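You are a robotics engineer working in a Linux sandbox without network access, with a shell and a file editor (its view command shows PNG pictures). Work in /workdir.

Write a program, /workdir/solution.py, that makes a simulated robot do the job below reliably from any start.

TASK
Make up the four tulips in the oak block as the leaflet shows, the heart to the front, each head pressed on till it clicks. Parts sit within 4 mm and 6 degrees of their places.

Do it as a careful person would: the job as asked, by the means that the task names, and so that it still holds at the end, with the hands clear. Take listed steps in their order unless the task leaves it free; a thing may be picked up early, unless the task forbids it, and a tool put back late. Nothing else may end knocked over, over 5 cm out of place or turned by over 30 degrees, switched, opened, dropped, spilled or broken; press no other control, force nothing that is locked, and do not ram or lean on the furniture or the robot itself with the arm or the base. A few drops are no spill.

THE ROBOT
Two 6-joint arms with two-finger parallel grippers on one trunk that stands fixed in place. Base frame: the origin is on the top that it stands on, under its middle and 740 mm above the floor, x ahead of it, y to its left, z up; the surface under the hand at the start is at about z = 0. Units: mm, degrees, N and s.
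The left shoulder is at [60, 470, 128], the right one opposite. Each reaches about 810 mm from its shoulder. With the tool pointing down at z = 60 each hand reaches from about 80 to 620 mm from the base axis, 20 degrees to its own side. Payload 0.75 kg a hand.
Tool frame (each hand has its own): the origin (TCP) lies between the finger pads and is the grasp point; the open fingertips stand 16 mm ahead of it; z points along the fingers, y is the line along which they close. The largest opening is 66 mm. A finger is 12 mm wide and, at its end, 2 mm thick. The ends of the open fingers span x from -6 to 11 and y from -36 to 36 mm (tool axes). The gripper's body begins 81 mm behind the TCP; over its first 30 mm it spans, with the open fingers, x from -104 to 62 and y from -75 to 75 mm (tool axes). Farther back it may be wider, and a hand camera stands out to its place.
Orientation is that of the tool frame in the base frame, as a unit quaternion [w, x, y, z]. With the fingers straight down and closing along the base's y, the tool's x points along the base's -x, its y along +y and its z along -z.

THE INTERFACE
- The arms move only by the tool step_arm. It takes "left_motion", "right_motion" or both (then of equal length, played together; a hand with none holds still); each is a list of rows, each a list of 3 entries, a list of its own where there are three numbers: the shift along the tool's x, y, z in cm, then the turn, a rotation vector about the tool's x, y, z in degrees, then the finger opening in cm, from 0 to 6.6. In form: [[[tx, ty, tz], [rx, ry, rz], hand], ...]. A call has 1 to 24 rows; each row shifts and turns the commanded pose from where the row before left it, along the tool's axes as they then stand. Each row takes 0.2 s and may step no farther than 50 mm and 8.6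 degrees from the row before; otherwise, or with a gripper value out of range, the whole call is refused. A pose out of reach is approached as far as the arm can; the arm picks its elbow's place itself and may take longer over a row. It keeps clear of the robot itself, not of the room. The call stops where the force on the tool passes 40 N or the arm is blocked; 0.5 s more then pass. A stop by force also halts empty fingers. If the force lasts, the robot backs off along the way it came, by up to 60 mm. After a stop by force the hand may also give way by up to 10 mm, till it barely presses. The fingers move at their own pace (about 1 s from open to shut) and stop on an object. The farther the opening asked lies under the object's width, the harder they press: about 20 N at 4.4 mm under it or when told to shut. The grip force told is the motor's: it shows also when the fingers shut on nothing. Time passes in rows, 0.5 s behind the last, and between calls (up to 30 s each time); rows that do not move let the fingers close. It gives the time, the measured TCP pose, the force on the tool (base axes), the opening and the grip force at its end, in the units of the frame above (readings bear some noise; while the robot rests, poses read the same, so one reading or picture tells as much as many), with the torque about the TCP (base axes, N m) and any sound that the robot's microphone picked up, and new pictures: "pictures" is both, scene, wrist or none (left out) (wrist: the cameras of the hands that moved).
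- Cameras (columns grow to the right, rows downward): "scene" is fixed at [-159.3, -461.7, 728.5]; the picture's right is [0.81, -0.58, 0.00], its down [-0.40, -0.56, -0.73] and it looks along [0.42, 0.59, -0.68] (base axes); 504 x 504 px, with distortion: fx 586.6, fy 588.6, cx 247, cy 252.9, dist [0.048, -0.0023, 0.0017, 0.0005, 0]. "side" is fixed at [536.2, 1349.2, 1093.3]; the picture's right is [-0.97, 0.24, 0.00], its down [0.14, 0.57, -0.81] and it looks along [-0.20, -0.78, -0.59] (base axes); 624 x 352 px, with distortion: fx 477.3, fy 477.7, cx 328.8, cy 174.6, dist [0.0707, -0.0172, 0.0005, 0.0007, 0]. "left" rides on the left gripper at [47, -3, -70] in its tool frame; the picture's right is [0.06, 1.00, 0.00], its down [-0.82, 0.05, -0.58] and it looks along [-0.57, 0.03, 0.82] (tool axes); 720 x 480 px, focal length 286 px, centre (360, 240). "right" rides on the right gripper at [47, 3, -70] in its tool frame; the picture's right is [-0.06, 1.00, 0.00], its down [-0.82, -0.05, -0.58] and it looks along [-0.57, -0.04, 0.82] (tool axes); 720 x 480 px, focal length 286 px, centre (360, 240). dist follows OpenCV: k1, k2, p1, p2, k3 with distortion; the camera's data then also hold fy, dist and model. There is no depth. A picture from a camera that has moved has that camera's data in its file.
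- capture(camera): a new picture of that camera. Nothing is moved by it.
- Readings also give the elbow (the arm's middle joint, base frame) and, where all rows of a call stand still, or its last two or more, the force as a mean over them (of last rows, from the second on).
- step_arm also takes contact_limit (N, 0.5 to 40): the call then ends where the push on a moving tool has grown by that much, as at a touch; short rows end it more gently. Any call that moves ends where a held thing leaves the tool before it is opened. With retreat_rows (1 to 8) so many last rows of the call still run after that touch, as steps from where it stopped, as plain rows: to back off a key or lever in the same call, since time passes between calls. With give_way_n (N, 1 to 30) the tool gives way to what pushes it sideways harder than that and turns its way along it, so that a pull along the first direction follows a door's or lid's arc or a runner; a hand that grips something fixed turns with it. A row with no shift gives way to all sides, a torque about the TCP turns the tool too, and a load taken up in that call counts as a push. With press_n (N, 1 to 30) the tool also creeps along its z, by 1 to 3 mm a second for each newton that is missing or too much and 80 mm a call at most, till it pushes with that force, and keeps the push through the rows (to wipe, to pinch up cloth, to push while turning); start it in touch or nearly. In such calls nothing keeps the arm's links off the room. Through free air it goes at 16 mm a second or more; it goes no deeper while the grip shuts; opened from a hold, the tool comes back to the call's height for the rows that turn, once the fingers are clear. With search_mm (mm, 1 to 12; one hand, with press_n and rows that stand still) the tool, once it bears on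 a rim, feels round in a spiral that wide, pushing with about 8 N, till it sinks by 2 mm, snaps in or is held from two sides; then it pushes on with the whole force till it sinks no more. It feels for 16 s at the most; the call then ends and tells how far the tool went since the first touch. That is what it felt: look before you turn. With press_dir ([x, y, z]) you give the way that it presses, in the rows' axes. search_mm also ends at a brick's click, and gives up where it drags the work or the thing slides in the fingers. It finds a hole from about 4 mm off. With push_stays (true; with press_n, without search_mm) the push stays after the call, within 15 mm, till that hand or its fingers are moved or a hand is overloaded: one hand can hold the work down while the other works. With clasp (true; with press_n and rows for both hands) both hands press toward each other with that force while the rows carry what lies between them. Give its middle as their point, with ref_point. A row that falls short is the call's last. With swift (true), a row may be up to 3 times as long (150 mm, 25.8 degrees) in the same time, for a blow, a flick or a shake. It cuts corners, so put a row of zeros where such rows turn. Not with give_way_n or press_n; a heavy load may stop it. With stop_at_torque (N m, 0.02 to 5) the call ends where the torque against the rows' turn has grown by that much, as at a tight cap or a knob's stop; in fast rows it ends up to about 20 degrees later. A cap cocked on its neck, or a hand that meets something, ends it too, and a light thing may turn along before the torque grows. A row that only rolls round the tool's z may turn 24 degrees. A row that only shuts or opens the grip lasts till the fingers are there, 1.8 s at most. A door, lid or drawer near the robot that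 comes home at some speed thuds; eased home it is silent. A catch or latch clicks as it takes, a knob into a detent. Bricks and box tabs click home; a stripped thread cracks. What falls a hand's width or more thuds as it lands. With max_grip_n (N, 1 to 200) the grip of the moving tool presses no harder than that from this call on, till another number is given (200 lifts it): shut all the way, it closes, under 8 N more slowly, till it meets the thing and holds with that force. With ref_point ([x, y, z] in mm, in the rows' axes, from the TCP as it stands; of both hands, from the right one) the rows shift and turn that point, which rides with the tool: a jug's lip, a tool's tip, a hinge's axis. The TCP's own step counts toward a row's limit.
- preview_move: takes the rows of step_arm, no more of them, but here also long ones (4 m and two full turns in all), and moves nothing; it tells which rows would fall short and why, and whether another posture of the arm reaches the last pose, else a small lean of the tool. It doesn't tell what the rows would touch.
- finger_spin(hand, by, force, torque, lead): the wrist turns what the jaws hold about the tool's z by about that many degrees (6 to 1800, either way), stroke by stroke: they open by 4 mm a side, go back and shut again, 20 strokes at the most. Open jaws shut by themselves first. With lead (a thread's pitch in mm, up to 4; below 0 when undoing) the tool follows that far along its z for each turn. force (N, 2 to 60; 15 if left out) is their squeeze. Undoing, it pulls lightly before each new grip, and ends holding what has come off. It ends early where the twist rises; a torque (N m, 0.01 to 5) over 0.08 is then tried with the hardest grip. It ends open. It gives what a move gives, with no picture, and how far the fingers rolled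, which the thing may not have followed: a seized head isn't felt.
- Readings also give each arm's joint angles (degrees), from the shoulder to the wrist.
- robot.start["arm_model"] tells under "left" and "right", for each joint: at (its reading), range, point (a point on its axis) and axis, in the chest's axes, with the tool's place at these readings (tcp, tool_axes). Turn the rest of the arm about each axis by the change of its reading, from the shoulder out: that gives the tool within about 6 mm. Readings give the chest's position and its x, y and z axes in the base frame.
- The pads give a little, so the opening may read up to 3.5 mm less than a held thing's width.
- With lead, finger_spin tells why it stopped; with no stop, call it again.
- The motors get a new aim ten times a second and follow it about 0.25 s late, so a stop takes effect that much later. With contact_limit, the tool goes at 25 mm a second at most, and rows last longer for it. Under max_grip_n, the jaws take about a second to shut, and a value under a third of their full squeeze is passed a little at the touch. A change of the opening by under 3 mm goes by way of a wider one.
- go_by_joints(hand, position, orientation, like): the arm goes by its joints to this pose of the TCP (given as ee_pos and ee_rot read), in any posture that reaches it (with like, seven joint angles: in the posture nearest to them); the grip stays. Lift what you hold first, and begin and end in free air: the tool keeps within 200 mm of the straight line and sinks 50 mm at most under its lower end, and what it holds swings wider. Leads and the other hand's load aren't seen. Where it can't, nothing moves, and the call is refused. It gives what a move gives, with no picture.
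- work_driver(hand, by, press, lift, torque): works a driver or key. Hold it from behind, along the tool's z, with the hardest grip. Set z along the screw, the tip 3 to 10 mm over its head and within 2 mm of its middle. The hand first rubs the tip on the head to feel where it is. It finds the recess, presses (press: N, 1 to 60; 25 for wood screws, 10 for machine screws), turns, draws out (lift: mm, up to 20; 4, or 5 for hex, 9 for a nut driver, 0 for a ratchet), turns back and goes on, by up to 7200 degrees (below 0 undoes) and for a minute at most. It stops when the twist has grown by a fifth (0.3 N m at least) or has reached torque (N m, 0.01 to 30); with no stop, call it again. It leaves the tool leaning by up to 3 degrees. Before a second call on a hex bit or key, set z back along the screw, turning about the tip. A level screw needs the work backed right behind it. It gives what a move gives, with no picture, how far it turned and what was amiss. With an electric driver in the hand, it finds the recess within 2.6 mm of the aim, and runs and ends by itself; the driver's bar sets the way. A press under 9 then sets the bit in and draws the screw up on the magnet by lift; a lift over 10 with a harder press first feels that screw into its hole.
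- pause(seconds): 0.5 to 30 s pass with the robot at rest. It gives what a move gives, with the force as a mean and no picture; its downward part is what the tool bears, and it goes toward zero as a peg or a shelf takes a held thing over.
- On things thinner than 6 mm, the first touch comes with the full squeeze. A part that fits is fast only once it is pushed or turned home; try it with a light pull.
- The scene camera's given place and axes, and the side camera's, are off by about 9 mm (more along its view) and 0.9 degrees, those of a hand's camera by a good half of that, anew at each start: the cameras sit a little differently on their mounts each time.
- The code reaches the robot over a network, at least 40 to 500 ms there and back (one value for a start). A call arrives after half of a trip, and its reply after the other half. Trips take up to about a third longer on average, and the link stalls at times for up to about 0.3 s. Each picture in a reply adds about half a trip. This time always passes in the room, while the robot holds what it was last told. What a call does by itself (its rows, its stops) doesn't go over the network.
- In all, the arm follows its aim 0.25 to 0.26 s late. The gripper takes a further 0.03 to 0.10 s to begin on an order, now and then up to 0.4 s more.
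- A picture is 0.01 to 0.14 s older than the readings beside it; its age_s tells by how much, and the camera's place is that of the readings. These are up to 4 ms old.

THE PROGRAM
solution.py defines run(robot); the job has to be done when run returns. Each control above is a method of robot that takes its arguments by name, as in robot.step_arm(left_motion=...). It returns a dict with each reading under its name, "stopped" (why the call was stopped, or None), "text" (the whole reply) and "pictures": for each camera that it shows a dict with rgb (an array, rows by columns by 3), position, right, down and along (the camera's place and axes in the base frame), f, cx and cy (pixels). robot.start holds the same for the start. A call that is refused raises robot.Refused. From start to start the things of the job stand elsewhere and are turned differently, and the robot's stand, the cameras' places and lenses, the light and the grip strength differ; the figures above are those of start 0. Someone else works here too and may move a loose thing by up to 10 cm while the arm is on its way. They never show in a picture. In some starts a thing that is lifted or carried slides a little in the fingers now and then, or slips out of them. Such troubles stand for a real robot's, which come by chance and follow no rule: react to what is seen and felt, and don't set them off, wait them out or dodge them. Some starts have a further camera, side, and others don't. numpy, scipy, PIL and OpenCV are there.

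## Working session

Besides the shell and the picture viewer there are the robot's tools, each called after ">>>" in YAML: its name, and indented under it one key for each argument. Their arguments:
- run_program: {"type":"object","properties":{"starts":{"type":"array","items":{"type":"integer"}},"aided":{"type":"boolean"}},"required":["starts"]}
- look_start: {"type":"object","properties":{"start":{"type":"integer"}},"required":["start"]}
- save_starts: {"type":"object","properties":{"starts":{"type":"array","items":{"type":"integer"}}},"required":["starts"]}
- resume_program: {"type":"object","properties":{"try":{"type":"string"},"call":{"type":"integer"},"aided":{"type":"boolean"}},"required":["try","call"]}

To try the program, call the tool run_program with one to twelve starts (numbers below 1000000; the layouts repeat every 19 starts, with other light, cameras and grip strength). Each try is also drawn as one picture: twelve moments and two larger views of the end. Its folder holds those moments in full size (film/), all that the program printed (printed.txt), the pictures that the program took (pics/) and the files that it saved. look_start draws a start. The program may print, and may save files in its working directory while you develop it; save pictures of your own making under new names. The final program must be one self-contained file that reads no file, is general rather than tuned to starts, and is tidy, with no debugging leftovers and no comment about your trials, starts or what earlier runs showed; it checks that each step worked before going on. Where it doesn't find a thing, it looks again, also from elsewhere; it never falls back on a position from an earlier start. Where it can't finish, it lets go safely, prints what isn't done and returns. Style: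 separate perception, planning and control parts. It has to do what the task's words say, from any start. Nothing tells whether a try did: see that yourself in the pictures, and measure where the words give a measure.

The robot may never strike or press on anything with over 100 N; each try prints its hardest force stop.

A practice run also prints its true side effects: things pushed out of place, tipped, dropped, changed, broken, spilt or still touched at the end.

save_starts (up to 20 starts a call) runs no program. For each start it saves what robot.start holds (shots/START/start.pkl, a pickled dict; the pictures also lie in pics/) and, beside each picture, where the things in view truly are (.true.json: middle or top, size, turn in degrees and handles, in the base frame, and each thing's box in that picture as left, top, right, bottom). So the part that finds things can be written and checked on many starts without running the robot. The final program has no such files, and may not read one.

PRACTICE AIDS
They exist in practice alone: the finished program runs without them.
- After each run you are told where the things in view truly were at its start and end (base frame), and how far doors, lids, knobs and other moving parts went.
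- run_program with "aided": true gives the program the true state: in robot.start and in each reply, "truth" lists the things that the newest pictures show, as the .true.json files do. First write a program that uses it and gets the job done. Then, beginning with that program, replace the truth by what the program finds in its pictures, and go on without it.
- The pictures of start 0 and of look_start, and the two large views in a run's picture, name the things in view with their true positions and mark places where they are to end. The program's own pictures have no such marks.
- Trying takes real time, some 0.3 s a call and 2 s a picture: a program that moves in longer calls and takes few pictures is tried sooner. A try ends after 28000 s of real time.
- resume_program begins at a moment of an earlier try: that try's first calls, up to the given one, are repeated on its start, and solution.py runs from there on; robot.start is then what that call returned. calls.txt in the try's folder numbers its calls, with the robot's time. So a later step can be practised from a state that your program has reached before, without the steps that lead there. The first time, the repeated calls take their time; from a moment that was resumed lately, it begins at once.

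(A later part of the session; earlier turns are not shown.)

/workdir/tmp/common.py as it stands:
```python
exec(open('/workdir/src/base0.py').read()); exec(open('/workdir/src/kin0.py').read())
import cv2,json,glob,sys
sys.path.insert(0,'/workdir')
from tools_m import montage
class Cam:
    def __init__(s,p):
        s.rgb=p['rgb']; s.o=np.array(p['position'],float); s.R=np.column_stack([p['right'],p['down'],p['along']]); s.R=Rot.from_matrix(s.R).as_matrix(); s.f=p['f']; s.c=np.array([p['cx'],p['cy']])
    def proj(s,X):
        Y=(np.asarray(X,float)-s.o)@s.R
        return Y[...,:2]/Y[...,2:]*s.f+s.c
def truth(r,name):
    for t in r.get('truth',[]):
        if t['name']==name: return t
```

```bash
cd /workdir; cat w/s1_camera.py
```

```text
# =============================================================================================
# Perception: pictures, outlines and calibration
# =============================================================================================

# Points of a thing, the pixels where they were seen, and the direction in which each is telling.
Marks = namedtuple("Marks", "view points pixels normals")
Fit = namedtuple("Fit", "pose marks support")


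class View:
    """One picture of a hand's camera, with the joint angles that it was taken at."""

    def __init__(self, model, reply, others=()):
        picture = reply["pictures"][model.side]
        self.model = model
        self.joints = model.joints_in(reply)
        self.opening = reply[model.side + "_gripper_width"]
        self.focal = picture["f"]
        self.centre = np.array([picture["cx"], picture["cy"]]) - 0.5
        self.rgb = np.asarray(picture["rgb"])
        self.others = others
        self._colour = None
        self.update()

    def update(self):
        """Takes the camera's pose from the arm's present calibration."""
        self.tool = self.model.tool(self.model.true_joints(self.joints))
        self.camera = self.tool @ self.model.mount
        self._open = None

    @property
    def eye(self):
        return self.camera[:3, 3]

    @property
    def colour(self):
        if self._colour is None:
            self._colour = cv2.GaussianBlur(self.rgb.astype(np.float32), (0, 0), 0.7)
        return self._colour

    def project(self, points):
        local = (np.asarray(points, float) - self.eye) @ self.camera[:3, :3]
        return local[..., :2] / np.maximum(local[..., 2:], 1.0) * self.focal + self.centre

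    def rays(self, pixels):
        flat = (np.asarray(pixels, float) - self.centre) / self.focal
        return unit(np.concatenate([flat, np.ones_like(flat[..., :1])], -1)) @ self.camera[:3, :3].T

    def on_level(self, pixels, height):
        rays = self.rays(pixels)
        return self.eye + rays * (height - self.eye[2]) / np.minimum(rays[..., 2:], -1e-3)

    def scale(self, point):
        """Pixels to the millimetre at a point."""
        return self.focal / max((point - self.eye) @ self.camera[:3, 2], 1.0)

    def sample(self, image, pixels):
        """The image's values at the pixels, interpolated."""
        where = [pixels[..., 1], pixels[..., 0]]
        if image.ndim == 2:
            return map_coordinates(image, where, order=1, mode="nearest")
        return np.stack([map_coordinates(image[..., k], where, order=1, mode="nearest") for k in range(3)], -1)

    def cover(self, solids):
        """The mask of the pixels that these convex solids hide."""
        mask = np.zeros(self.rgb.shape[:2], np.uint8)
        for solid in solids:
            if ((solid - self.eye) @ self.camera[:3, 2]).max() > 5.0:
                pixels = np.clip(self.project(solid), -5000, 5000).astype(np.int32)
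                cv2.fillConvexPoly(mask, cv2.convexHull(pixels), 1)
        return mask

    @property
    def open(self):
        """The mask of the pixels that no finger hides."""
        if self._open is None:
            fingers = [place(self.tool, solid) for solid in hand_solids(self.opening)[:4]]
            hidden = cv2.dilate(self.cover(fingers + list(self.others)), np.ones((5, 5), np.uint8))
            self._open = np.pad(hidden[3:-3, 3:-3] == 0, 3)
        return self._open

    def pick(self, image, pixels):
        """The image's values at the nearest pixels; the rim's values stand for what lies beyond."""
        columns = np.clip(np.rint(pixels[..., 0]), 0, image.shape[1] - 1).astype(int)
        rows = np.clip(np.rint(pixels[..., 1]), 0, image.shape[0] - 1).astype(int)
        return image[rows, columns]

    def shows(self, points):
        return self.pick(self.open, self.project(points))


def greenness(colour):
    """About 0.3 to 0.6 on the green parts, and at or below zero on wood, petals and paper."""
    return (colour[..., 1] - np.maximum(colour[..., 0], colour[..., 2])) / (colour[..., 1] + 20.0)


def find_edges(view, pose, points, outward, reach, gate=None):
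    """Looks for the outline near points of a thing, along the given directions in the picture.

    gate(inside, outside) weighs a step by the colours on its two sides.
    """
    pixels = view.project(place(pose, points))
    offsets = np.arange(-reach - 2.5, reach + 2.6, 0.5)
    line = pixels[:, None] + offsets[None, :, None] * outward[:, None]
    across = (outward[:, ::-1] * (1, -1))[:, None]
    colours = sum(view.sample(view.colour, line + across * k) for k in (-1, 0, 1)) / 3
    steps = length(colours[:, 5:-3] - colours[:, 3:-5])
    scores = steps / (colours[:, 4:-4].mean(-1) + 40.0)
    if gate is not None:
        scores = scores * gate(colours[:, :-8], colours[:, 8:])
    peaks = (steps[:, 1:-1] >= steps[:, :-2]) & (steps[:, 1:-1] >= steps[:, 2:])
    scores = scores[:, 1:-1] * peaks
    best = (scores / (1.0 + (offsets[5:-5] / (reach + 1.0)) ** 2)).argmax(1)
    rows = np.arange(len(points))
    before, top, after = (steps[rows, best + k] for k in range(3))
    found = offsets[best + 5] + 0.25 * np.clip((before - after) / (before - 2 * top + after - 1e-6), -2, 2)
    good = scores[rows, best] > 0.025
    return Marks(view, points[good], (pixels + found[:, None] * outward)[good], outward[good])


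def line_normals(view, pose, points, directions):
    """Unit normals, in the picture, of lines through points of a thing."""
    tangents = unit(view.project(place(pose, points + directions)) - view.project(place(pose, points)))
    return tangents[:, ::-1] * (1, -1)


def point_marks(view, points, pixels):
    count = len(points)
    return Marks(view, np.repeat(points, 2, 0), np.repeat(pixels, 2, 0), np.tile(np.eye(2), (count, 1)))


def mark_errors(marks, pose):
    return ((marks.view.project(place(pose, marks.points)) - marks.pixels) * marks.normals).sum(1)


def fit_pose(pose, observe, spread, reaches, pivot=None):
    """Moves a thing's pose until its outline lies on the edges in the pictures.

    observe(pose, reach) returns the marks and how many were looked for. spread tells how far the
    pose may be off, as turns and shifts in the axes of the pivot.
    """
    pivot = pose if pivot is None else pivot
    rest, change = inverse(pivot) @ pose, np.zeros(6)
    for reach in reaches:
        marks, sought = observe(pivot @ screw(change) @ rest, reach)
        if not sum(len(m.points) for m in marks):
            return Fit(pose, [], 0.0)

        def misfit(values):
            moved = pivot @ screw(values) @ rest
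            return np.concatenate([mark_errors(m, moved) for m in marks]) / max(0.5, reach / 5)

        change, _ = solve(misfit, change, spread, rounds=2)
    pose = pivot @ screw(change) @ rest
    kept = [(m, np.abs(mark_errors(m, pose)) < 1.2) for m in marks]
    marks = [Marks(m.view, m.points[k], m.pixels[k], m.normals[k]) for m, k in kept]
    return Fit(pose, marks, sum(len(m.points) for m in marks) / max(sought, 1))


def finger_marks(opening):
    """Points on the fingers' outline, and its direction at each, in the tool frame."""
    points, directions = [], []
    for (a, b), count in zip(FINGER_EDGES, (12, 4, 16)):
        for side in (1, -1):
            points.append((np.linspace(a, b, count) + Y * opening / 2) * (1, side, 1))
            directions.append(np.tile(unit(b - a) * (1, side, 1), (count, 1)))
    return np.vstack(points), np.vstack(directions)


def find_fingers(views):
    """Fits the fingers' outline in the pictures of one camera; that ties it to its own hand."""
    shifts = box_corners(np.arange(-12, 12.1, 0.8), np.arange(-12, 12.1, 0.8), np.arange(-18, 18.1, 1.5))
    scores = np.zeros(len(shifts))
    for view in views:
        points, directions = (part[::3] for part in finger_marks(view.opening))
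        normals = line_normals(view, view.tool, points, directions)
        grey = np.log(cv2.GaussianBlur(view.colour.mean(-1), (0, 0), 1.3) + 20.0)
        slopes = np.dstack([cv2.Sobel(grey, cv2.CV_32F, 1, 0), cv2.Sobel(grey, cv2.CV_32F, 0, 1)])
        pixels = view.project(place(view.tool, points) + (shifts @ view.camera[:3, :3].T)[:, None])
        scores += np.sqrt(np.abs((view.pick(slopes, pixels) * normals).sum(-1))).sum(1)

    def refine(view):
        points, directions = finger_marks(view.opening)

        def observe(pose, reach):
            return [find_edges(view, pose, points, line_normals(view, pose, points, directions), reach)], len(points)

        guess = shifted(view.tool, view.camera[:3, :3] @ shifts[scores.argmax()])
        return fit_pose(guess, observe, [0.4] * 3 + [1.5] * 3, (4, 2), view.camera)

    return sorted(map(refine, views), key=lambda fit: -fit.support)[:(len(views) + 1) // 2]


def blobs(mask, least):
    """The middles and the OpenCV statistics of a mask's blobs."""
    _, _, stats, middles = cv2.connectedComponentsWithStats(mask.astype(np.uint8))
    keep = np.flatnonzero(stats[1:, cv2.CC_STAT_AREA] >= least) + 1
    return middles[keep], stats[keep]


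def hole_pixels(view):
    """Small dark spots on wood."""
    red = view.colour[..., 0]
    around = cv2.morphologyEx(view.colour, cv2.MORPH_CLOSE, np.ones((25, 25), np.uint8))
    wood = (around[..., 0] > around[..., 2] * 1.08) & (around[..., 0] >= around[..., 1] - 3)
    middles, stats = blobs((red < around[..., 0] * 0.7) & wood & view.open, 3)
    return middles[stats[:, 2:4].max(1) < 28]


def heart_pixels(view):
    red, green, blue = np.moveaxis(view.colour + 8.0, -1, 0)
    return blobs(((red - green - 1.5 * (green - blue)) / red > 0.22) & view.open, 12)[0]


def block_spots(view):
    """Finds the heart and three or four holes; returns the block's rough pose and these marks."""
    holes, best = hole_pixels(view), None
    on_top = view.on_level(holes, BLOCK_TOP)[:, :2]
    for heart in heart_pixels(view):
        middle = view.on_level(heart, BLOCK_TOP)[:2]
        near = np.flatnonzero(length(on_top - middle) < 115)
        for (a, b), first in itertools.product(itertools.permutations(near, 2), range(3)):
            if abs(length(on_top[a] - on_top[b]) - 54) > 16:
                continue
            model = np.c_[np.array([HEART, HOLES[first], HOLES[first + 1]])[:, :2], np.ones(3)]
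            mapping = np.linalg.solve(model, [middle, on_top[a], on_top[b]])
            stretch = np.abs(np.log(np.linalg.svd(mapping[:2], compute_uv=False) + 1e-9)).max()
            if stretch > 0.33 or np.linalg.det(mapping[:2]) < 0:
                continue
            gaps = length((np.c_[HOLES[:, :2], np.ones(4)] @ mapping)[:, None] - on_top[near])
            matched = gaps.min(1) < 7
            score = matched.sum() - stretch - gaps.min(1)[matched].sum() / 15
            if matched.sum() >= 3 and (best is None or score > best[0]):
                marks = point_marks(view, np.vstack([HEART, HOLES[matched]]),
                                    np.vstack([heart, holes[near[gaps.argmin(1)[matched]]]]))
                best = score, flat_frame(*mapping[2], bearing(mapping[0])), marks
    return best and best[1:]


def block_edges(view, pose, reach):
    """Marks on the rim of the block's top and on the foot of the faces that look at the camera."""
    corners = np.c_[np.array([(1, 1), (-1, 1), (-1, -1), (1, -1)]) * BLOCK_HALF, np.full(4, BLOCK_TOP)]
    eye = place(inverse(pose), view.eye)
    points, directions = [], []
    for a, b in zip(corners, np.roll(corners, -1, 0)):
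        rim, outward = along(a, b, 6.0)[1:-1], np.cross(unit(b - a), Z)
        facing = (eye - a) @ outward
        for height in [BLOCK_TOP] + [0.0] * bool(facing > 25):
            if not 0 < facing < 25:
                points.append(rim * (1, 1, height / BLOCK_TOP))
                directions.append(np.tile(unit(b - a), (len(rim), 1)))
    points, directions = np.vstack(points), np.vstack(directions)
    seen = view.shows(place(pose, points))
    points, directions = points[seen], directions[seen]
    return find_edges(view, pose, points, line_normals(view, pose, points, directions), reach), len(points)


def find_block(view):
    """The block's pose as this one picture has it, found without a guess; None if it isn't seen."""
    found = block_spots(view)
    if found is None:
        return None
    pose, spots = found
    spread = [4.0] * 3 + [12.0] * 3
    pose = fit_pose(pose, lambda _, reach: ([spots], 1), spread, (20, 5), view.camera).pose

    def observe(pose, reach):
        edges, sought = block_edges(view, pose, reach)
        return [spots, edges], sought + len(spots.points)

    fit = fit_pose(pose, observe, spread, (9, 5, 2), view.camera)
    upright = angle_between(fit.pose[:3, 2], Z) < 12 and abs(fit.pose[2, 3]) < 45
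    return fit if upright and fit.support > 0.65 and len(fit.marks[0].points) >= 6 else None


def levelled(pose):
    return flat_frame(pose[0, 3], pose[1, 3], bearing(pose[:3, 0]))


def calibrate(models, finger_fits, block_fits, block):
    """Fits the arms' errors and the block's pose to all marks; returns that pose and the misfits."""
    sights = []
    for fit, on_block in [(fit, False) for fit in finger_fits] + [(fit, True) for fit in block_fits]:
        marks = Marks(fit.marks[0].view, *(np.concatenate(part) for part in list(zip(*fit.marks))[1:]))
        # Play in the joints moves the whole picture a little; that shared part weighs less.
        play = np.diag([0.1] * 3 + [0.5] * 3) * (1.0 if on_block else 0.4)
        camera, errors = marks.view.camera, mark_errors(marks, fit.pose)
        shared = np.array([mark_errors(marks, camera @ screw(step) @ inverse(camera) @ fit.pose) - errors
                           for step in play]).T
        directions, sizes, _ = np.linalg.svd(shared, full_matrices=False)
        noise = 0.08 * math.sqrt(len(errors))
        sights.append((marks, on_block, (directions / np.hypot(sizes, noise)).T))
    size = len(ArmModel.ERROR_SPREAD)

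    def block_at(values):
        return block @ flat_frame(*values[-3:])

    def misfit(values):
        for k, model in enumerate(models):
            model.errors = values[k * size:(k + 1) * size].copy()
        errors = []
        for marks, on_block, weights in sights:
            marks.view.update()
            errors.append(weights @ mark_errors(marks, block_at(values) if on_block else marks.view.tool))
        return np.concatenate(errors)

    spread = np.r_[np.tile(ArmModel.ERROR_SPREAD, len(models)), 100.0, 100.0, 30.0]
    values = np.r_[np.concatenate([model.errors for model in models]), 0.0, 0.0, 0.0]
    values, _ = solve(misfit, values, spread, robust=False, rounds=2)
    values, errors = solve(misfit, values, spread, rounds=1)
    return block_at(values), length(errors.reshape(-1, 6))
```

```bash
cd /workdir; cat w/s3_planning.py w/s4_control.py
```

```text
# =============================================================================================
# Planning: clearances, postures and paths
# =============================================================================================

def balls(points, radius):
    points = np.atleast_2d(points)
    return np.c_[points, np.broadcast_to(radius, len(points))]


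def place_balls(pose, some):
    return np.c_[place(pose, some[:, :3]), some[:, 3]]


NO_BALLS = np.zeros((0, 4))


class HandShape:
    """The hand at one opening: its solids' face planes, and points all over them."""

    def __init__(self, opening):
        solids = hand_solids(opening)
        planes = [np.unique(ConvexHull(solid).equations.round(4), axis=0) for solid in solids]
        self.planes = np.vstack(planes)
        self.firsts = np.cumsum([0] + [len(p) for p in planes[:-1]])
        points = np.vstack([along(a, b, 30.0) for solid in solids for a, b in itertools.combinations(solid, 2)])
        inner = points[np.unique(np.round(points / 16), axis=0, return_index=True)[1]]
        self.balls = balls(np.vstack(solids + [inner]), 0.0)

    def distances(self, points):
        """No more than the distances of points in the tool frame from the hand."""
        return np.maximum.reduceat(points @ self.planes[:, :3].T + self.planes[:, 3], self.firsts, 1).min(1)


def link_balls(model, joints):
    _, (shoulder, _, elbow, wrist, _, _), _ = model.chain(joints)
    return np.vstack([balls(np.linspace(shoulder, elbow, 7)[2:], 48.0), balls(np.linspace(elbow, wrist, 9), 40.0)])


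class Scene:
    """What the arms must keep clear of: boxes and groups of balls, by name."""

    def __init__(self):
        self.boxes, self.balls = {}, {}
        self.balls["trunk"] = np.vstack([balls(along((0, 0, 20), (0, 0, 70), 25), 68.0),
                                         balls(along((0, 0, 100), (0, 0, 700), 30), 40.0)])
        self.put_box("table", frame(origin=(300, 0, -50)), (1000, 1000, 50))

    def put_box(self, name, pose, half, rim=False):
        self.boxes[name] = pose, np.array(half, float)
        if rim:
            corners = np.array([(1, 1, 1), (-1, 1, 1), (-1, -1, 1), (1, -1, 1)]) * half
            points = np.vstack([along(a, b, 10.0) for a, b in zip(corners, np.roll(corners, 1, 0))])
            self.balls[name] = balls(place(pose, points), 0.0)

    def drop(self, name):
        self.boxes.pop(name, None)
        self.balls.pop(name, None)

    def obstacles(self, ignore=(), extra=NO_BALLS):
        boxes = [box for name, box in self.boxes.items() if name not in ignore]
        groups = [group for name, group in self.balls.items() if name not in ignore]
        return Obstacles(boxes, np.vstack(groups + [extra]))


class Obstacles:
    def __init__(self, boxes, some_balls):
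        self.balls = some_balls
        into = np.array([inverse(pose)[:3] for pose, _ in boxes]).reshape(-1, 4)
        self.axes, self.origins = into[:, :3].T, into[:, 3]
        self.halves = np.array([half for _, half in boxes]).ravel()

    def from_boxes(self, some):
        beyond = (np.abs(some[:, :3] @ self.axes + self.origins) - self.halves).reshape(len(some), -1, 3)
        outside = np.maximum(beyond, 0.0)
        distances = np.sqrt(np.einsum("ijk,ijk->ij", outside, outside)) + np.minimum(beyond.max(-1), 0.0)
        return distances.min(1, initial=1e3) - some[:, 3]

    def from_balls(self, some):
        a, b = some[:, :3], self.balls[:, :3]
        squares = (a * a).sum(1)[:, None] + (b * b).sum(1) - 2 * a @ b.T
        return (np.sqrt(np.maximum(squares, 0.0)) - self.balls[:, 3]).min(1, initial=1e3) - some[:, 3]

    def gaps(self, some):
        """How far each of these balls is from the nearest obstacle."""
        return np.minimum(self.from_boxes(some), self.from_balls(some))


class Space:
    """The room that one arm has, with its hand at one opening and with what it carries."""

    LEVERS = np.radians([650.0, 650.0, 500.0, 230.0, 260.0, 130.0])

    def __init__(self, model, obstacles, opening, load=NO_BALLS):
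        self.model, self.obstacles, self.load = model, obstacles, load
        self.hand = HandShape(opening)

    def clearance(self, joints):
        tool, obstacles = self.model.tool(joints), self.obstacles
        hand = (self.hand.distances(place(inverse(tool), obstacles.balls[:, :3])) - obstacles.balls[:, 3]).min()
        links, load = link_balls(self.model, joints), place_balls(tool, self.load)
        least = min(hand, obstacles.from_boxes(place_balls(tool, self.hand.balls)).min(),
                    obstacles.gaps(np.vstack([links, load])).min())
        return min(least, Obstacles([], links[:9]).from_balls(load).min(initial=1e3))

    def room(self, poses):
        """The least clearance along these tool poses; below zero where one is out of reach."""
        path = [self.model.reach(pose) for pose in poses]
        if any(joints is None for joints in path):
            return -1e3
        return min(map(self.clearance, path))

    def sweep(self, a, b, margin):
        """Steps along the straight joint path, short ones near things; None if it isn't free."""
        span = max(np.abs(b - a) @ self.LEVERS, 1e-6)
        steps, share, clearance = [], 0.0, self.clearance(a)
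        while share < 1.0:
            share = min(1.0, share + np.clip(2.0 * clearance, 12.0, 110.0) / span)
            steps.append(a + (b - a) * share)
            clearance = self.clearance(steps[-1])
            if clearance < margin:
                return None
        return steps

    def route(self, start, goal, margin=18.0):
        """A free joint path, straight if it can be, else by way of random postures."""
        margin = min(margin, 0.8 * self.clearance(start) - 0.5, 0.8 * self.clearance(goal) - 0.5)
        random = np.random.default_rng(0)
        trees = [[start]], [[goal]]
        way = [start, goal] if self.sweep(start, goal, margin) else None
        for attempt in range(600):
            if way:
                break
            share = random.choice([0.0, 0.5, 1.0, random.uniform()])
            lifted = self.model.reach(shifted(self.model.tool(start + (goal - start) * share),
                                              random.normal((0, 0, 60), 25 + attempt / 5)))
            if lifted is None:
                continue
            via = np.clip(lifted + random.normal(0, attempt / 25, 6), self.model.LOW, self.model.HIGH)
            if self.clearance(via) < margin + 5:
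                continue
            joined = []
            for tree in trees:
                nearest = sorted(tree, key=lambda branch: np.abs(branch[-1] - via) @ self.LEVERS)[:2] + tree[:1]
                branch = next((branch for branch in nearest if self.sweep(branch[-1], via, margin)), None)
                if branch:
                    tree.append(branch + [via])
                    joined.append(branch)
            if len(joined) == 2:
                way = joined[0] + [via] + joined[1][::-1]
        if not way:
            raise Trouble(f"the {self.model.side} arm has no free path")
        return [step for a, b in zip(way, way[1:]) for step in self.sweep(a, b, -1e3)]


def aim_camera(model, target, azimuth, pitch, distance, roll=0.0):
    """The tool pose that has the target at this distance, in the part of the picture that is free."""
    axes = hand_axes(azimuth, pitch, roll)
    sight = np.array([-math.sin(math.radians(12)), 0.0, math.cos(math.radians(12))])
    return frame(axes, target - axes @ (model.mount[:3, 3] + sight * distance))


# =============================================================================================
# Control: soft, sticky joints under a controller that takes steps of the tool
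# =============================================================================================

class Arm:
    """One arm: where it is, what it was last told, and what it carries."""

    # How far the command must lead a joint to move it against friction, and its N m per degree.
    FRICTION = np.array([0.17, 0.85, 0.45, 0.35, 0.38, 0.2])
    STIFFNESS = np.array([2.5, 4.8, 5.3, 1.1, 1.25, 0.5])

    def __init__(self, side, start):
        self.side = side
        self.model = ArmModel(side, start)
        self.read = self.model.start_joints
        self.aim = self.read.copy()
        self.opening = self.width = WIDE_OPEN
        self.leads = np.array([-self.FRICTION, self.FRICTION])
        self.load = NO_BALLS
        self.force = np.zeros(3)

    @property
    def joints(self):
        return self.model.true_joints(self.read)

    @property
    def tool(self):
        return self.model.tool(self.joints)

    def body(self):
        """Balls all over the arm, with the margin that the other arm keeps."""
        hand = np.vstack([HandShape(self.width).balls, self.load])
        return np.vstack([link_balls(self.model, self.joints), place_balls(self.tool, hand)]) + (0, 0, 0, 14.0)

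    def lead(self, motion, slack=0.03):
        """What to add to the command for joints that are to move this way."""
        return np.where(motion > slack, self.leads[1], 0.0) + np.where(motion < -slack, self.leads[0], 0.0)

    def strain(self, force, point=(0.0, 0.0, 0.0)):
        """What to add to the command for the hand to push with this force at a point of the tool."""
        return np.degrees(force @ self.model.rates(self.joints, point)) / 1000.0 / self.STIFFNESS

    def aims_along(self, path, hold=2):
        """Commands that take the joints along a path of true angles and leave them unstrained."""
        path = np.array([self.read] + [self.model.read_joints(joints) for joints in path])
        aims = [joints + self.lead(motion) for joints, motion in zip(path[1:], np.diff(path, axis=0))]
        return aims + aims[-1:] * hold + [path[-1]]

    def rows_to(self, aim):
        """Rows that take the command to these read angles, none longer than a row may be."""
        before, after = self.model.chain(self.aim)[0], self.model.chain(aim)[0]
        step = inverse(before) @ after
        rotation = turn_vector(step)
        if length(step[:3, 3]) > 48 or length(rotation) > 8.4 or np.abs(aim - self.aim).max() > 16:
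            return self.rows_to((self.aim + aim) / 2) + self.rows_to(aim)
        self.aim = aim
        return [[(step[:3, 3] / 10).tolist(), rotation.tolist(), self.opening / 10]]


class Rig:
    """Both arms and their cameras."""

    def __init__(self, robot, scene):
        self.robot, self.scene = robot, scene
        self.left, self.right = Arm("left", robot.start), Arm("right", robot.start)
        self.arms = self.left, self.right
        self.clicks = 0

    def other(self, arm):
        return self.right if arm is self.left else self.left

    def take_in(self, reply):
        for arm in self.arms:
            arm.read = arm.model.joints_in(reply)
            arm.width = reply[arm.side + "_gripper_width"]
            arm.force = np.array(reply[arm.side + "_force"])
        self.clicks += "click" in reply["text"].lower()
        return reply

    def send(self, aims, **options):
        """Plays lists of commands, by arm, together. Returns why they were stopped, or None."""
        rows = {arm: [] for arm in aims}
        for k in range(max(map(len, aims.values()))):
            for arm, some in aims.items():
                rows[arm] += arm.rows_to(some[min(k, len(some) - 1)])
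            for arm in aims:
                rows[arm] += arm.rows_to(arm.aim) * (max(map(len, rows.values())) - len(rows[arm]))
        for k in range(0, max(map(len, rows.values())), 24):
            motions = {arm.side + "_motion": some[k:k + 24] for arm, some in rows.items()}
            reply = self.take_in(self.robot.step_arm(**motions, **options))
            if reply["stopped"] or "now the measured one" in reply["text"]:
                for arm in aims:
                    arm.aim = arm.read.copy()
                return reply["stopped"] or "the arm fell short"
        return None

    def follow(self, arm, path, **options):
        stopped = self.send({arm: arm.aims_along(path)}, **options)
        if stopped:
            raise Trouble(f"the {arm.side} arm was stopped: {stopped}")

    def space(self, arm, opening=None, load=None, ignore=(), alone=False):
        obstacles = self.scene.obstacles(ignore, NO_BALLS if alone else self.other(arm).body())
        return Space(arm.model, obstacles, arm.width if opening is None else opening,
                     arm.load if load is None else load)

    def joints_for(self, arm, pose):
        joints = arm.model.reach(pose)
        if joints is None:
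            raise Trouble(f"the {arm.side} arm can't reach a pose")
        return joints

    def travel(self, arm, pose, ignore=()):
        """Goes to a pose by any free path."""
        self.follow(arm, self.space(arm, ignore=ignore).route(arm.joints, self.joints_for(arm, pose)))

    def line(self, arm, poses, pace):
        """The joint path that takes the tool through the poses in straight steps of this length."""
        path = []
        for a, b in zip([arm.tool] + list(poses), poses):
            span = max(length(b[:3, 3] - a[:3, 3]), 2.5 * length(turn_vector(inverse(a) @ b)))
            shares = np.linspace(0, 1, int(span / pace) + 2)[1:]
            path += [self.joints_for(arm, between(a, b, share)) for share in shares]
        return path

    def slide(self, arm, *poses, pace=12.0):
        self.follow(arm, self.line(arm, poses, pace))

    def settle(self, arm, pose, within=0.5, point=(0.0, 0.0, 0.0), tries=4):
        """Nudges the joints until a point of the tool is where this pose has it."""
        goal = self.joints_for(arm, pose)
        for _ in range(tries):
            error = goal - arm.joints
            rates = arm.model.rates(arm.joints, point)
            if length(rates @ error * (1.0, 1.0, 0.5)) < within:
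                return
            # Joints that are nearly there stay stuck, and the others make up for them.
            moving = np.abs(error) * length(rates.T) > 0.5 * within
            stuck = rates[:, ~moving] @ error[~moving]
            free = rates * moving
            error = error * moving + free.T @ np.linalg.solve(free @ free.T + np.eye(3) * 4.0, stuck)
            wanted = arm.joints + error
            self.follow(arm, [wanted])
            for j in np.flatnonzero(np.abs(error) > 0.03):
                lead = arm.leads[int(error[j] > 0)]
                lead[j] += 0.6 * np.clip(wanted[j] - arm.joints[j], -0.3, 0.3)
        arm.leads += 0.1 * (np.array([-arm.FRICTION, arm.FRICTION]) - arm.leads)

    def grip(self, arm, opening, force=200.0):
        """Moves the fingers alone and returns the opening that they come to."""
        arm.opening = float(opening)
        self.send({arm: [arm.aim] * 2}, max_grip_n=force)
        return arm.width

    def look(self, *arms):
        """New pictures from the cameras of these arms, at rest."""
        still = {arm.side + "_motion": arm.rows_to(arm.aim) for arm in arms}
        reply = self.take_in(self.robot.step_arm(pictures="wrist", **still))
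        hands = {arm: [place(arm.tool, solid) for solid in hand_solids(arm.width)] for arm in self.arms}
        views = [View(arm.model, reply, hands[self.other(arm)]) for arm in arms]
        return views if len(arms) > 1 else views[0]
```

```bash
cd /workdir; cat w/s5_job.py w/dev.py w/x_collect.py w/build.sh tmp/lib.py tmp/t2.py tmp/t3.py
```

```text
# =============================================================================================
# The job
# =============================================================================================

class Job:
    def __init__(self, robot):
        self.scene = Scene()
        self.rig = Rig(robot, self.scene)
        self.block = None

    # ----- Getting to know the arms and the table

    def park(self, arm):
        """Takes a hand out of the other's way."""
        side = 1.0 if arm is self.rig.left else -1.0
        self.rig.travel(arm, frame(hand_axes(-30 * side, 0), (260.0, 350.0 * side, 270.0)))

    def view_of(self, arm, target, azimuth, pitch, distance, roll=0.0):
        """A picture of a place from about this side, or None where the arm can't get there."""
        space = self.rig.space(arm)
        for more, steeper in ((0, 0), (30, 0), (30, 12), (70, 12), (70, 25)):
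            pose = aim_camera(arm.model, target, azimuth, pitch - math.copysign(steeper, pitch), distance + more, roll)
            if space.room([pose]) > 18:
                self.rig.travel(arm, pose)
                return self.rig.look(arm)
        return None

    def seek_block(self, arm):
        """Looks over the table from several places until the block is seen."""
        side = 1.0 if arm is self.rig.right else -1.0
        spots = [(320, 20), (250, 20), (390, 20), (320, 140), (320, -100)]
        if self.block is not None:
            spots.insert(0, self.block[:2, 3])
        for (x, y), azimuth in itertools.product(spots, (10, 70)):
            view = self.view_of(arm, np.array([x, y, BLOCK_TOP]), side * azimuth, 0, 330)
            fit = view and find_block(view)
            if fit:
                self.block = levelled(fit.pose)
                return fit
        raise Trouble("the block is not to be seen")

    def calibrate(self):
        """Looks at the block from many postures, to learn how each arm and camera is off."""
        rig = self.rig
        for _ in range(3):
            finger_fits, block_fits = [], []
            for arm, side in ((rig.right, 1.0), (rig.left, -1.0)):
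                self.park(rig.other(arm))
                fits = [self.seek_block(arm)]
                for azimuth, pitch, distance in ((-10, -32, 220), (-25, 25, 220), (20, 42, 250), (60, 10, 180),
                                                 (105, 38, 230), (135, 5, 210), (70, -30, 220)):
                    view = self.view_of(arm, place(self.block, Z * BLOCK_TOP), side * azimuth, pitch, distance)
                    fits.append(view and find_block(view))
                fits = [fit for fit in fits if fit]
                finger_fits += find_fingers([fit.marks[0].view for fit in fits])
                block_fits += fits
            self.block, misfits = calibrate([arm.model for arm in rig.arms], finger_fits, block_fits, self.block)
            note("calibrate", misfits, [arm.model.errors.copy() for arm in rig.arms], self.block)
            if len(block_fits) >= 10 and np.percentile(misfits, 85) < 5:
                return
        raise Trouble("the cameras could not be calibrated")


import os, pickle, time, traceback
np.set_printoptions(precision=2, suppress=True, linewidth=170)
LOG = []
class Spy:
    def __init__(s, robot):
        s.robot, s.start, s.Refused, s.n = robot, robot.start, robot.Refused, 0
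        s.keep(robot.start, 'start', {})
    def keep(s, r, name, kw):
        d = dict(r); d['pictures'] = {k: {a: b for a, b in p.items() if a != 'rgb'} for k, p in r.get('pictures', {}).items()}
        d.update(n=s.n, call=name, kw={k: v for k, v in kw.items() if not k.endswith('motion')}, wall=time.time(), cpu=time.process_time())
        for p in r.get('pictures', {}).values(): p['n'] = s.n
        LOG.append(d); Spy.last = r
        for t in r.get('truth') or []: TRUTH.setdefault(t['name'], []).append((s.n, t))
    def __getattr__(s, name):
        def call(**kw):
            r = getattr(s.robot, name)(**kw); s.n += 1; s.keep(r, name, kw); return r
        return call
TRUTH = {}
NOTES = []
def _short(v):
    if isinstance(v, np.ndarray) and v.shape == (4, 4): return 'T%s z%s x%s' % (v[:3, 3].round(1), v[:3, 2].round(2), v[:3, 0].round(2))
    if isinstance(v, float): return '%.2f' % v
    if isinstance(v, (list, tuple)): return '[' + ', '.join(map(_short, v)) + ']'
    return str(v)
def note(*a):
    n = LOG[-1]['n'] if LOG else -1
    NOTES.append((n,) + a)
    with open('notes.txt', 'a') as f: f.write('%d t%.0f %s\n' % (n, next((r['time_s'] for r in LOG[::-1] if 'time_s' in r), 0), ' '.join(map(_short, a))))
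def savelog():
    pickle.dump(dict(log=LOG, notes=NOTES), open('log.pkl', 'wb'))
def start_number(): return int(os.getcwd().split('start')[-1].split('_')[0])
_main = globals().get('experiment') or run
def run(robot):
    try: _main(Spy(robot))
    except Exception:
        note('CRASH', traceback.format_exc()); print(traceback.format_exc()[-600:])
    finally:
        note('end cpu', time.process_time(), 'wall', time.time() - LOG[0]['wall']); savelog()


def experiment(robot):
    job=Job(robot); rig=job.rig; sc=job.scene
    sc.put_box('clutter',frame(origin=(300,0,0)),(500,600,85))
    sc.put_box('leaflet',frame(turn(Y*25),(440,110,0))@frame(origin=(100,0,100)),(100,320,200))
    job.calibrate()
    lay=pickle.load(open('/workdir/tmp/lay2.pkl','rb'))[start_number()%19]
    L,R=rig.arms
    def shot(tag,arm,*a):
        v=job.view_of(arm,*a); note('shot',tag,arm.side,v is not None,a[1:]); return v
    c=np.r_[lay['rest'][:2],21]
    shot('overL',L,np.array([290,270,21.]),0,-10,400)
    shot('rest',L,c,lay['rest'][2]+90-90,-10,260)
    shot('rest',L,c,lay['rest'][2]+90,-35,230)
    shot('leaflet',L,np.array([500,120,30.]),-10,15,300)
    job.park(L)
    for o in(44,22,6): rig.grip(L,o); rig.look(L); note('shot','finger','left',True,o)
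    rig.grip(L,66)
    b=np.r_[lay['board'][:2],20]; u=heading(lay['board'][2]+90); a=lay['board'][2]+90
    shot('overR',R,np.array([320,-190,20.]),80,-10,420)
    shot('top',R,b,a+90,-12,270)
    shot('top',R,b+u*70,a+90,-12,190)
    shot('obl',R,b+u*66,a+90,30,210)
    shot('obl',R,b+u*66,a+140,30,210)
    shot('obl',R,b+u*66,a+10,20,210)
    shot('obl',R,b-u*66,a+90,40,230)
    shot('obl',R,b-u*66,a+30,40,230)
    shot('top',R,b-u*66,a+30,-12,190)
    job.park(R)
    for o in(44,22,6): rig.grip(R,o); rig.look(R); note('shot','finger','right',True,o)
import sys,glob,pickle,json,time,os
sys.path.insert(0,'/workdir')
from tools_m import montage
for _f in sorted(glob.glob('/workdir/w/s[0-9]*.py')): exec(compile(open(_f).read(),_f,'exec'))
np.set_printoptions(precision=2, suppress=True, linewidth=170)
def truth(r,name):
    for t in r.get('truth',[]):
        if t['name']==name: return t
def draw(view,fits=(),pts=(),scale=1,flip=False):
    im=cv2.resize(view.rgb[...,::-1].copy(),None,fx=scale,fy=scale,interpolation=cv2.INTER_CUBIC)
    def dot(p,c,r=1): cv2.circle(im,tuple(np.round(np.clip((p+.5)*scale-.5,-9e3,9e3)).astype(int)),r,c,-1)
    for f in fits:
        if f is None: continue
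        for m in f.marks:
            if m.view is view:
                for p in m.pixels: dot(p,(255,0,255))
    for P in pts:
        for p in view.project(np.atleast_2d(P)): dot(p,(255,255,0))
    return im[::-1,::-1].copy() if flip else im
class Run:
    def __init__(s,d):
        s.d=glob.glob(f'/workdir/runs/{d}*')[0] if not d.startswith('/') else d; D=pickle.load(open(s.d+'/log.pkl','rb')); s.log=D['log']; s.notes=D['notes']
        s.models={k:ArmModel(k,s.log[0]) for k in('left','right')}
        s.files={}
        for k in s.models:
            fs=sorted(glob.glob(s.d+f'/pics/*_{k}.png'),key=lambda f:int(os.path.basename(f).split('_')[0])); ns=[r['n'] for r in s.log if k in r['pictures']]
            s.files.update({(n,k):f for n,f in zip(ns[::-1],fs[::-1])})
        c=[n for n in s.notes if n[1]=='calibrate']
        if c: s.models['left'].errors,s.models['right'].errors=c[-1][3]; s.ncal=c[-1][0]; s.block=c[-1][4]
    def view(s,n,side=None):
        r=s.log[n]; side=side or [k for k in r['pictures'] if k in s.models][0]
        r=dict(r); r['pictures']={side:dict(r['pictures'][side],rgb=cv2.imread(s.files[n,side])[...,::-1].copy())}
        o=s.models['left' if side=='right' else 'right']; T=o.tool(o.true_joints(o.joints_in(r)))
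        v=View(s.models[side],r,[place(T,x) for x in hand_solids(r[o.side+'_gripper_width'])]); v.n=n; v.truth=r.get('truth'); return v
    def shots(s,a=1,b=10**9): return [(r['n'],k) for r in s.log if a<=r['n']<=b for k in r['pictures'] if k in s.models]
    def true(s,name,n=None):
        for r in s.log[:None if n is None else n+1][::-1]:
            t=truth(r,name)
            if t: return t
def note(*a): pass
exec(open('tmp/lib.py').read())
R=Run(sys.argv[1]); tb=R.true('oak block'); B=flat_frame(*tb['centre'][:2],tb['yaw'])
for m in R.models.values(): m.errors*=0
V=[R.view(*k) for k in R.shots(1,R.ncal)]
F=[f for f in map(find_block,V) if f]
FF=[f for s in R.models for f in find_fingers([v for v in V if v.model.side==s])]
print(len(V),len(F),[round(f.support,2) for f in F],[round(f.support,2) for f in FF])
for it in range(3):
    Bn,mis=calibrate(list(R.models.values()),FF,F,B); print(Bn[:2,3],bearing(Bn[:3,0]),tb['centre'],tb['yaw'],mis)
for m in R.models.values(): print(m.errors)
for v in V: v.update()
for f in F:
    v=f.marks[0].view; g=find_block(v); d=g.pose@inverse(Bn); print(v.n,v.model.side,v.joints,turn_vector(d),place(d,v.tool[:3,3])-v.tool[:3,3])
exec(open('tmp/lib.py').read())
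R=Run(sys.argv[1]); tb=R.true('oak block'); B=flat_frame(*tb['centre'][:2],tb['yaw'])
for m in R.models.values(): m.errors*=0
V=[R.view(*k) for k in R.shots(1,R.ncal)]
F=[f for f in map(find_block,V) if f]
ims=[]
for f in F[:12]:
    v=f.marks[0].view; e=mark_errors(f.marks[1],f.pose); z=f.marks[1].points[:,2]
    print(v.n,len(e),np.std(e).round(2),(z<1).sum(),mark_errors(f.marks[0],f.pose))
    ims.append(draw(v,[f])[:260])
montage(ims[:8],2,'tmp/a.png',1.3)cat: w/build.sh: No such file or directory
```

```bash
cd /workdir; cat tmp/a3.py tmp/blockfit.py; ls tmp runs
```

```text
exec(open('tmp/common.py').read())
from scipy.optimize import least_squares
D=pickle.load(open('tmp/cal.pkl','rb'))
def grav(side,q):
    P,R,pts,ax=fk(side,q,True)
    S,E,W=pts[0],pts[2],pts[3]
    ms=[(0.79,(S+E)/2+(E-S)*.2,1),(0.32,E+(W-E)*.35,2),(0.41,E+(W-E)*.8,3),(0.11,W+R[:,2]*40,4),(0.75,W+R[:,2]*70-R[:,0]*15,5)]
    t=np.zeros(6)
    for j in range(6):
        for m,c,l in ms:
            if l>=j: t[j]+=ax[j]@np.cross((c-pts[j])/1000,[0,0,-9.81*m])
    return t
def corr(side,q,dq):
    P,R,pts,ax=fk(side,q,True); w=np.zeros(3); d=np.zeros(3)
    P2,R2=fk(side,q+dq)
    return R2@R.T,P,P2
for key,V in D.items():
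  side=key[1]
  V=[v for v in V if np.linalg.norm(np.array(v[0][side+'_ee_pos'])-v[0]['cp'])<20]
  G=[grav(side,q6(v[0],side)) for v in V]
  def model(x,k):
    r,cam,F=V[k]; q=q6(r,side); dq=x[:6].copy()+x[15:21]*G[k]
    e=ik(side,r['cp'],r['cR'],q)-q
    dq+=x[21:27]*np.tanh(G[k]/0.05)*[0,0,0,1,1,1]+x[27:33]*np.tanh(e/0.15)
    dR,P,P2=corr(side,q,dq); R=q2R(r[side+'_ee_rot'])
    o=P2+dR@(cam['o']+R@x[9:12]-P); Rc=dR@R@rv(x[6:9])@R.T@cam['R']
    B=Rz(math.radians(x[12])); c0=np.array([300,30,0])
    o=B@(o-c0)+c0+[x[13],x[14],0]; Rc=B@Rc
    return np.r_[logR(Rc@cam['R'].T),o-cam['o']]
  for name,use in(('offs',[0,0,0]),('+flex',[1,0,0]),('+flex+sg',[1,1,0]),('+flex+bl',[1,0,1]),('all',[1,1,1])):
    sig=np.r_[[2]*6,[.4]*3,[4]*3,.4,.4,.4,np.array([1,.3,.3,1,1,1])*use[0]+1e-6,[.5*use[1]+1e-6]*6,[.3*use[2]+1e-6]*6]
    Ws=[np.linalg.inv(np.linalg.cholesky(v[2]['cov']*.5+np.diag([.1**2]*3+[.5**2]*3))) for v in V]
    def res(z):
        x=z*sig
        return np.r_[np.concatenate([Ws[k]@(model(x,k)-V[k][2]['x']) for k in range(len(V))]),z]
    s=least_squares(res,np.zeros(33),loss='soft_l1',max_nfev=12); x=s.x*sig
    E=np.array([model(x,k)-V[k][2]['x'] for k in range(len(V))])
    print(key,name,len(V),'cost',round(s.cost,1),'med',np.median(np.abs(E),0))
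    if name in('+flex','all'): print('    off',x[:6],'cam',x[6:12],'flex',x[15:21],'sg',x[24:27],'bl',x[27:33])
exec(open('tmp/common.py').read())
from scipy.optimize import least_squares
from scipy.ndimage import map_coordinates
import copy
def blobs(rgb):
    g=cv2.GaussianBlur(rgb[...,0].astype(np.float32),(0,0),0.7)
    cl=cv2.morphologyEx(g,cv2.MORPH_CLOSE,cv2.getStructuringElement(cv2.MORPH_ELLIPSE,(23,23)))
    bg=cv2.medianBlur(rgb,25).astype(np.float32)
    d=1-g/np.maximum(cl,1)
    n,lab,st,ce=cv2.connectedComponentsWithStats((d>0.25).astype(np.uint8))
    H=[]
    for i in range(1,n):
        x,y,w,h,a=st[i]
        if a<4 or w>30 or h>30 or x==0 or y==0: continue
        b=bg[int(ce[i,1]),int(ce[i,0])]
        if b[0]<b[2]*1.08 or b[0]<b[1] or b[0]<70: continue
        H.append(ce[i])
    f=cv2.GaussianBlur(rgb.astype(np.float32),(0,0),0.8)+8
    red=(f[...,0]-f[...,1]-1.5*(f[...,1]-f[...,2]))/f[...,0]
    n,lab,st,ce=cv2.connectedComponentsWithStats((red>0.22).astype(np.uint8))
    return np.array(H),np.array([ce[i] for i in range(1,n) if st[i,4]>15 and st[i,1]>0])
def moved(cam,x):
    c=copy.copy(cam); c.R=rv(x[:3])@cam.R; c.o=cam.o+x[3:]; return c
HOLES=np.array([[x,0,44.] for x in(-81,-27,27,81)]); HEART=np.array([0,-25.,44])
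def fitblock(cam,Rb,cb,dbg=None):
    H,Ht=blobs(cam.rgb)
    if len(H)<2 or len(Ht)<1: return None
    M=np.vstack([HOLES,HEART])@Rb.T+cb
    P=cam.proj(M); best=None
    for h in Ht:
        if np.linalg.norm(h-P[4])>55: continue
        for j in range(4):
            for b in H:
                if np.linalg.norm(b-P[j]-(h-P[4]))>25: continue
                idx=[4,j]; obs=[h,b]
                for it in range(3):
                    s=least_squares(lambda x:np.r_[(moved(cam,x).proj(M[idx])-obs).ravel()/1.,x[:3]/3.5,x[3:]/8],np.zeros(6),method='lm')
                    Q=moved(cam,s.x).proj(M); idx=[4];obs=[h]
                    for k in range(4):
                        d=np.linalg.norm(H-Q[k],axis=1)
                        if d.min()<7: idx.append(k);obs.append(H[d.argmin()])
                sc=len(idx)*10-s.cost
                if best is None or sc>best[0]: best=(sc,s.x,idx,obs)
    if best is None or len(best[2])<4: return None
    _,x,idx,obs=best
    f=cv2.GaussianBlur(cam.rgb.astype(np.float32),(0,0),0.8)
    lf=np.log(f+15)
    C=np.array([[110,40,44],[-110,40,44],[-110,-40,44],[110,-40,44.]])
    E=[]
    for k in range(4):
        a,b=C[k],C[(k+1)%4]; n=int(np.linalg.norm(b-a)/5)
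        for t in np.linspace(.04,.96,n): E.append((a+t*(b-a),(b-a)/np.linalg.norm(b-a)))
    EP=np.array([e[0] for e in E])@Rb.T+cb; ED=np.array([e[1] for e in E])@Rb.T
    for rng in(9,5,3):
        c=moved(cam,x); p=c.proj(EP); t=c.proj(EP+ED)-p; t/=np.linalg.norm(t,axis=1)[:,None]; n=t[:,::-1]*[1,-1]
        s=np.arange(-rng-1,rng+1.1,.5); S=p[:,None]+s[None,:,None]*n[:,None]
        v=np.stack([sum(map_coordinates(lf[...,ch],[S[...,1]+o*t[:,1:],S[...,0]+o*t[:,:1]],order=1,mode='nearest') for o in(-2,0,2))/3 for ch in range(3)],-1)
        g=np.linalg.norm(v[:,2:]-v[:,:-2],axis=-1); k=g[:,1:-1].argmax(1)+1; i=np.arange(len(k))
        g0,g1,g2=g[i,k-1],g[i,k],g[i,k+1]
        off=s[k+1]+.5*np.clip(.5*(g0-g2)/(g0-2*g1+g2-1e-9),-1,1)
        ok=(g1>0.03)&(p[:,0]>5)&(p[:,0]<715)&(p[:,1]>5)&(p[:,1]<300)&(v.mean(-1).min(1)>np.log(15+35))
        q=p+off[:,None]*n
        def res(x):
            c=moved(cam,x)
            return np.r_[(c.proj(M[idx])-obs).ravel()/.7,((c.proj(EP[ok])-q[ok])*n[ok]).sum(1)/.7,x[:3]/7,x[3:]/16]
        s=least_squares(res,x,loss='cauchy'); x=s.x
    r=res(x)
    if dbg is not None:
        im=cam.rgb[...,::-1].copy()
        for a in q[ok]: cv2.circle(im,tuple(np.round(a).astype(int)),1,(255,0,0))
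        for a in moved(cam,x).proj(M): cv2.circle(im,tuple(np.round(a).astype(int)),1,(0,255,0))
        dbg.append(im[:300])
    e=r[2*len(idx):-6]; inl=np.abs(e)<1.5
    return dict(x=x,cov=np.linalg.inv(s.jac.T@s.jac),pts=(M[idx],np.array(obs)),edges=(EP[ok][inl],q[ok][inl],n[ok][inl]),fit=(np.median(np.abs(e))*.7,r[:2*len(idx)]*.7),idx=idx)
if __name__=='__main__':
  out={}
  for st in (2,6,12,13):
    L=pickle.load(open(f'runs/006_start{st}/log.pkl','rb'))
    b=truth(L[0],'oak block'); Rb=Rz(math.radians(b['yaw'])); c=np.array([*b['centre'][:2],0])
    for r in [r for r in L[1:] if r['pictures']]:
        s=r['side']; cam=Cam(r['pictures'][s]); F=fitblock(cam,Rb,c)
        if F is None: continue
        p=np.array(r[s+'_ee_pos']); R=q2R(r[s+'_ee_rot']); c2=moved(cam,F['x'])
        dp=c2.o+rv(F['x'][:3])@(p-cam.o)-p
        if st==6: print(st,s,r['tag'],'rot',F['x'][:3],'tool',R.T@F['x'][:3],'dTCP',dp,'sd',np.sqrt(np.diag(F['cov'])).max().round(1),round(F['fit'][0],2))
        r2={k:v for k,v in r.items() if k!='pictures'}; cam.rgb=None
        out.setdefault((st,s),[]).append((r2,cam.__dict__,F))
  pickle.dump(out,open('tmp/cal.pkl','wb'))
runs:
002_start14
003_start0
004_start0
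005_start0
006_start12
006_start13
006_start2
006_start6
007_start0
008_start0
009_start1

tmp:
a.png
a1.py
a2.py
a3.py
a4.py
a5.py
a6.py
a7.py
a8.py
b.png
blockfit.py
cal.pkl
common.py
fing.py
lay.pkl
lay.py
lay2.pkl
lib.py
t1.py
t2.py
t3.py
```

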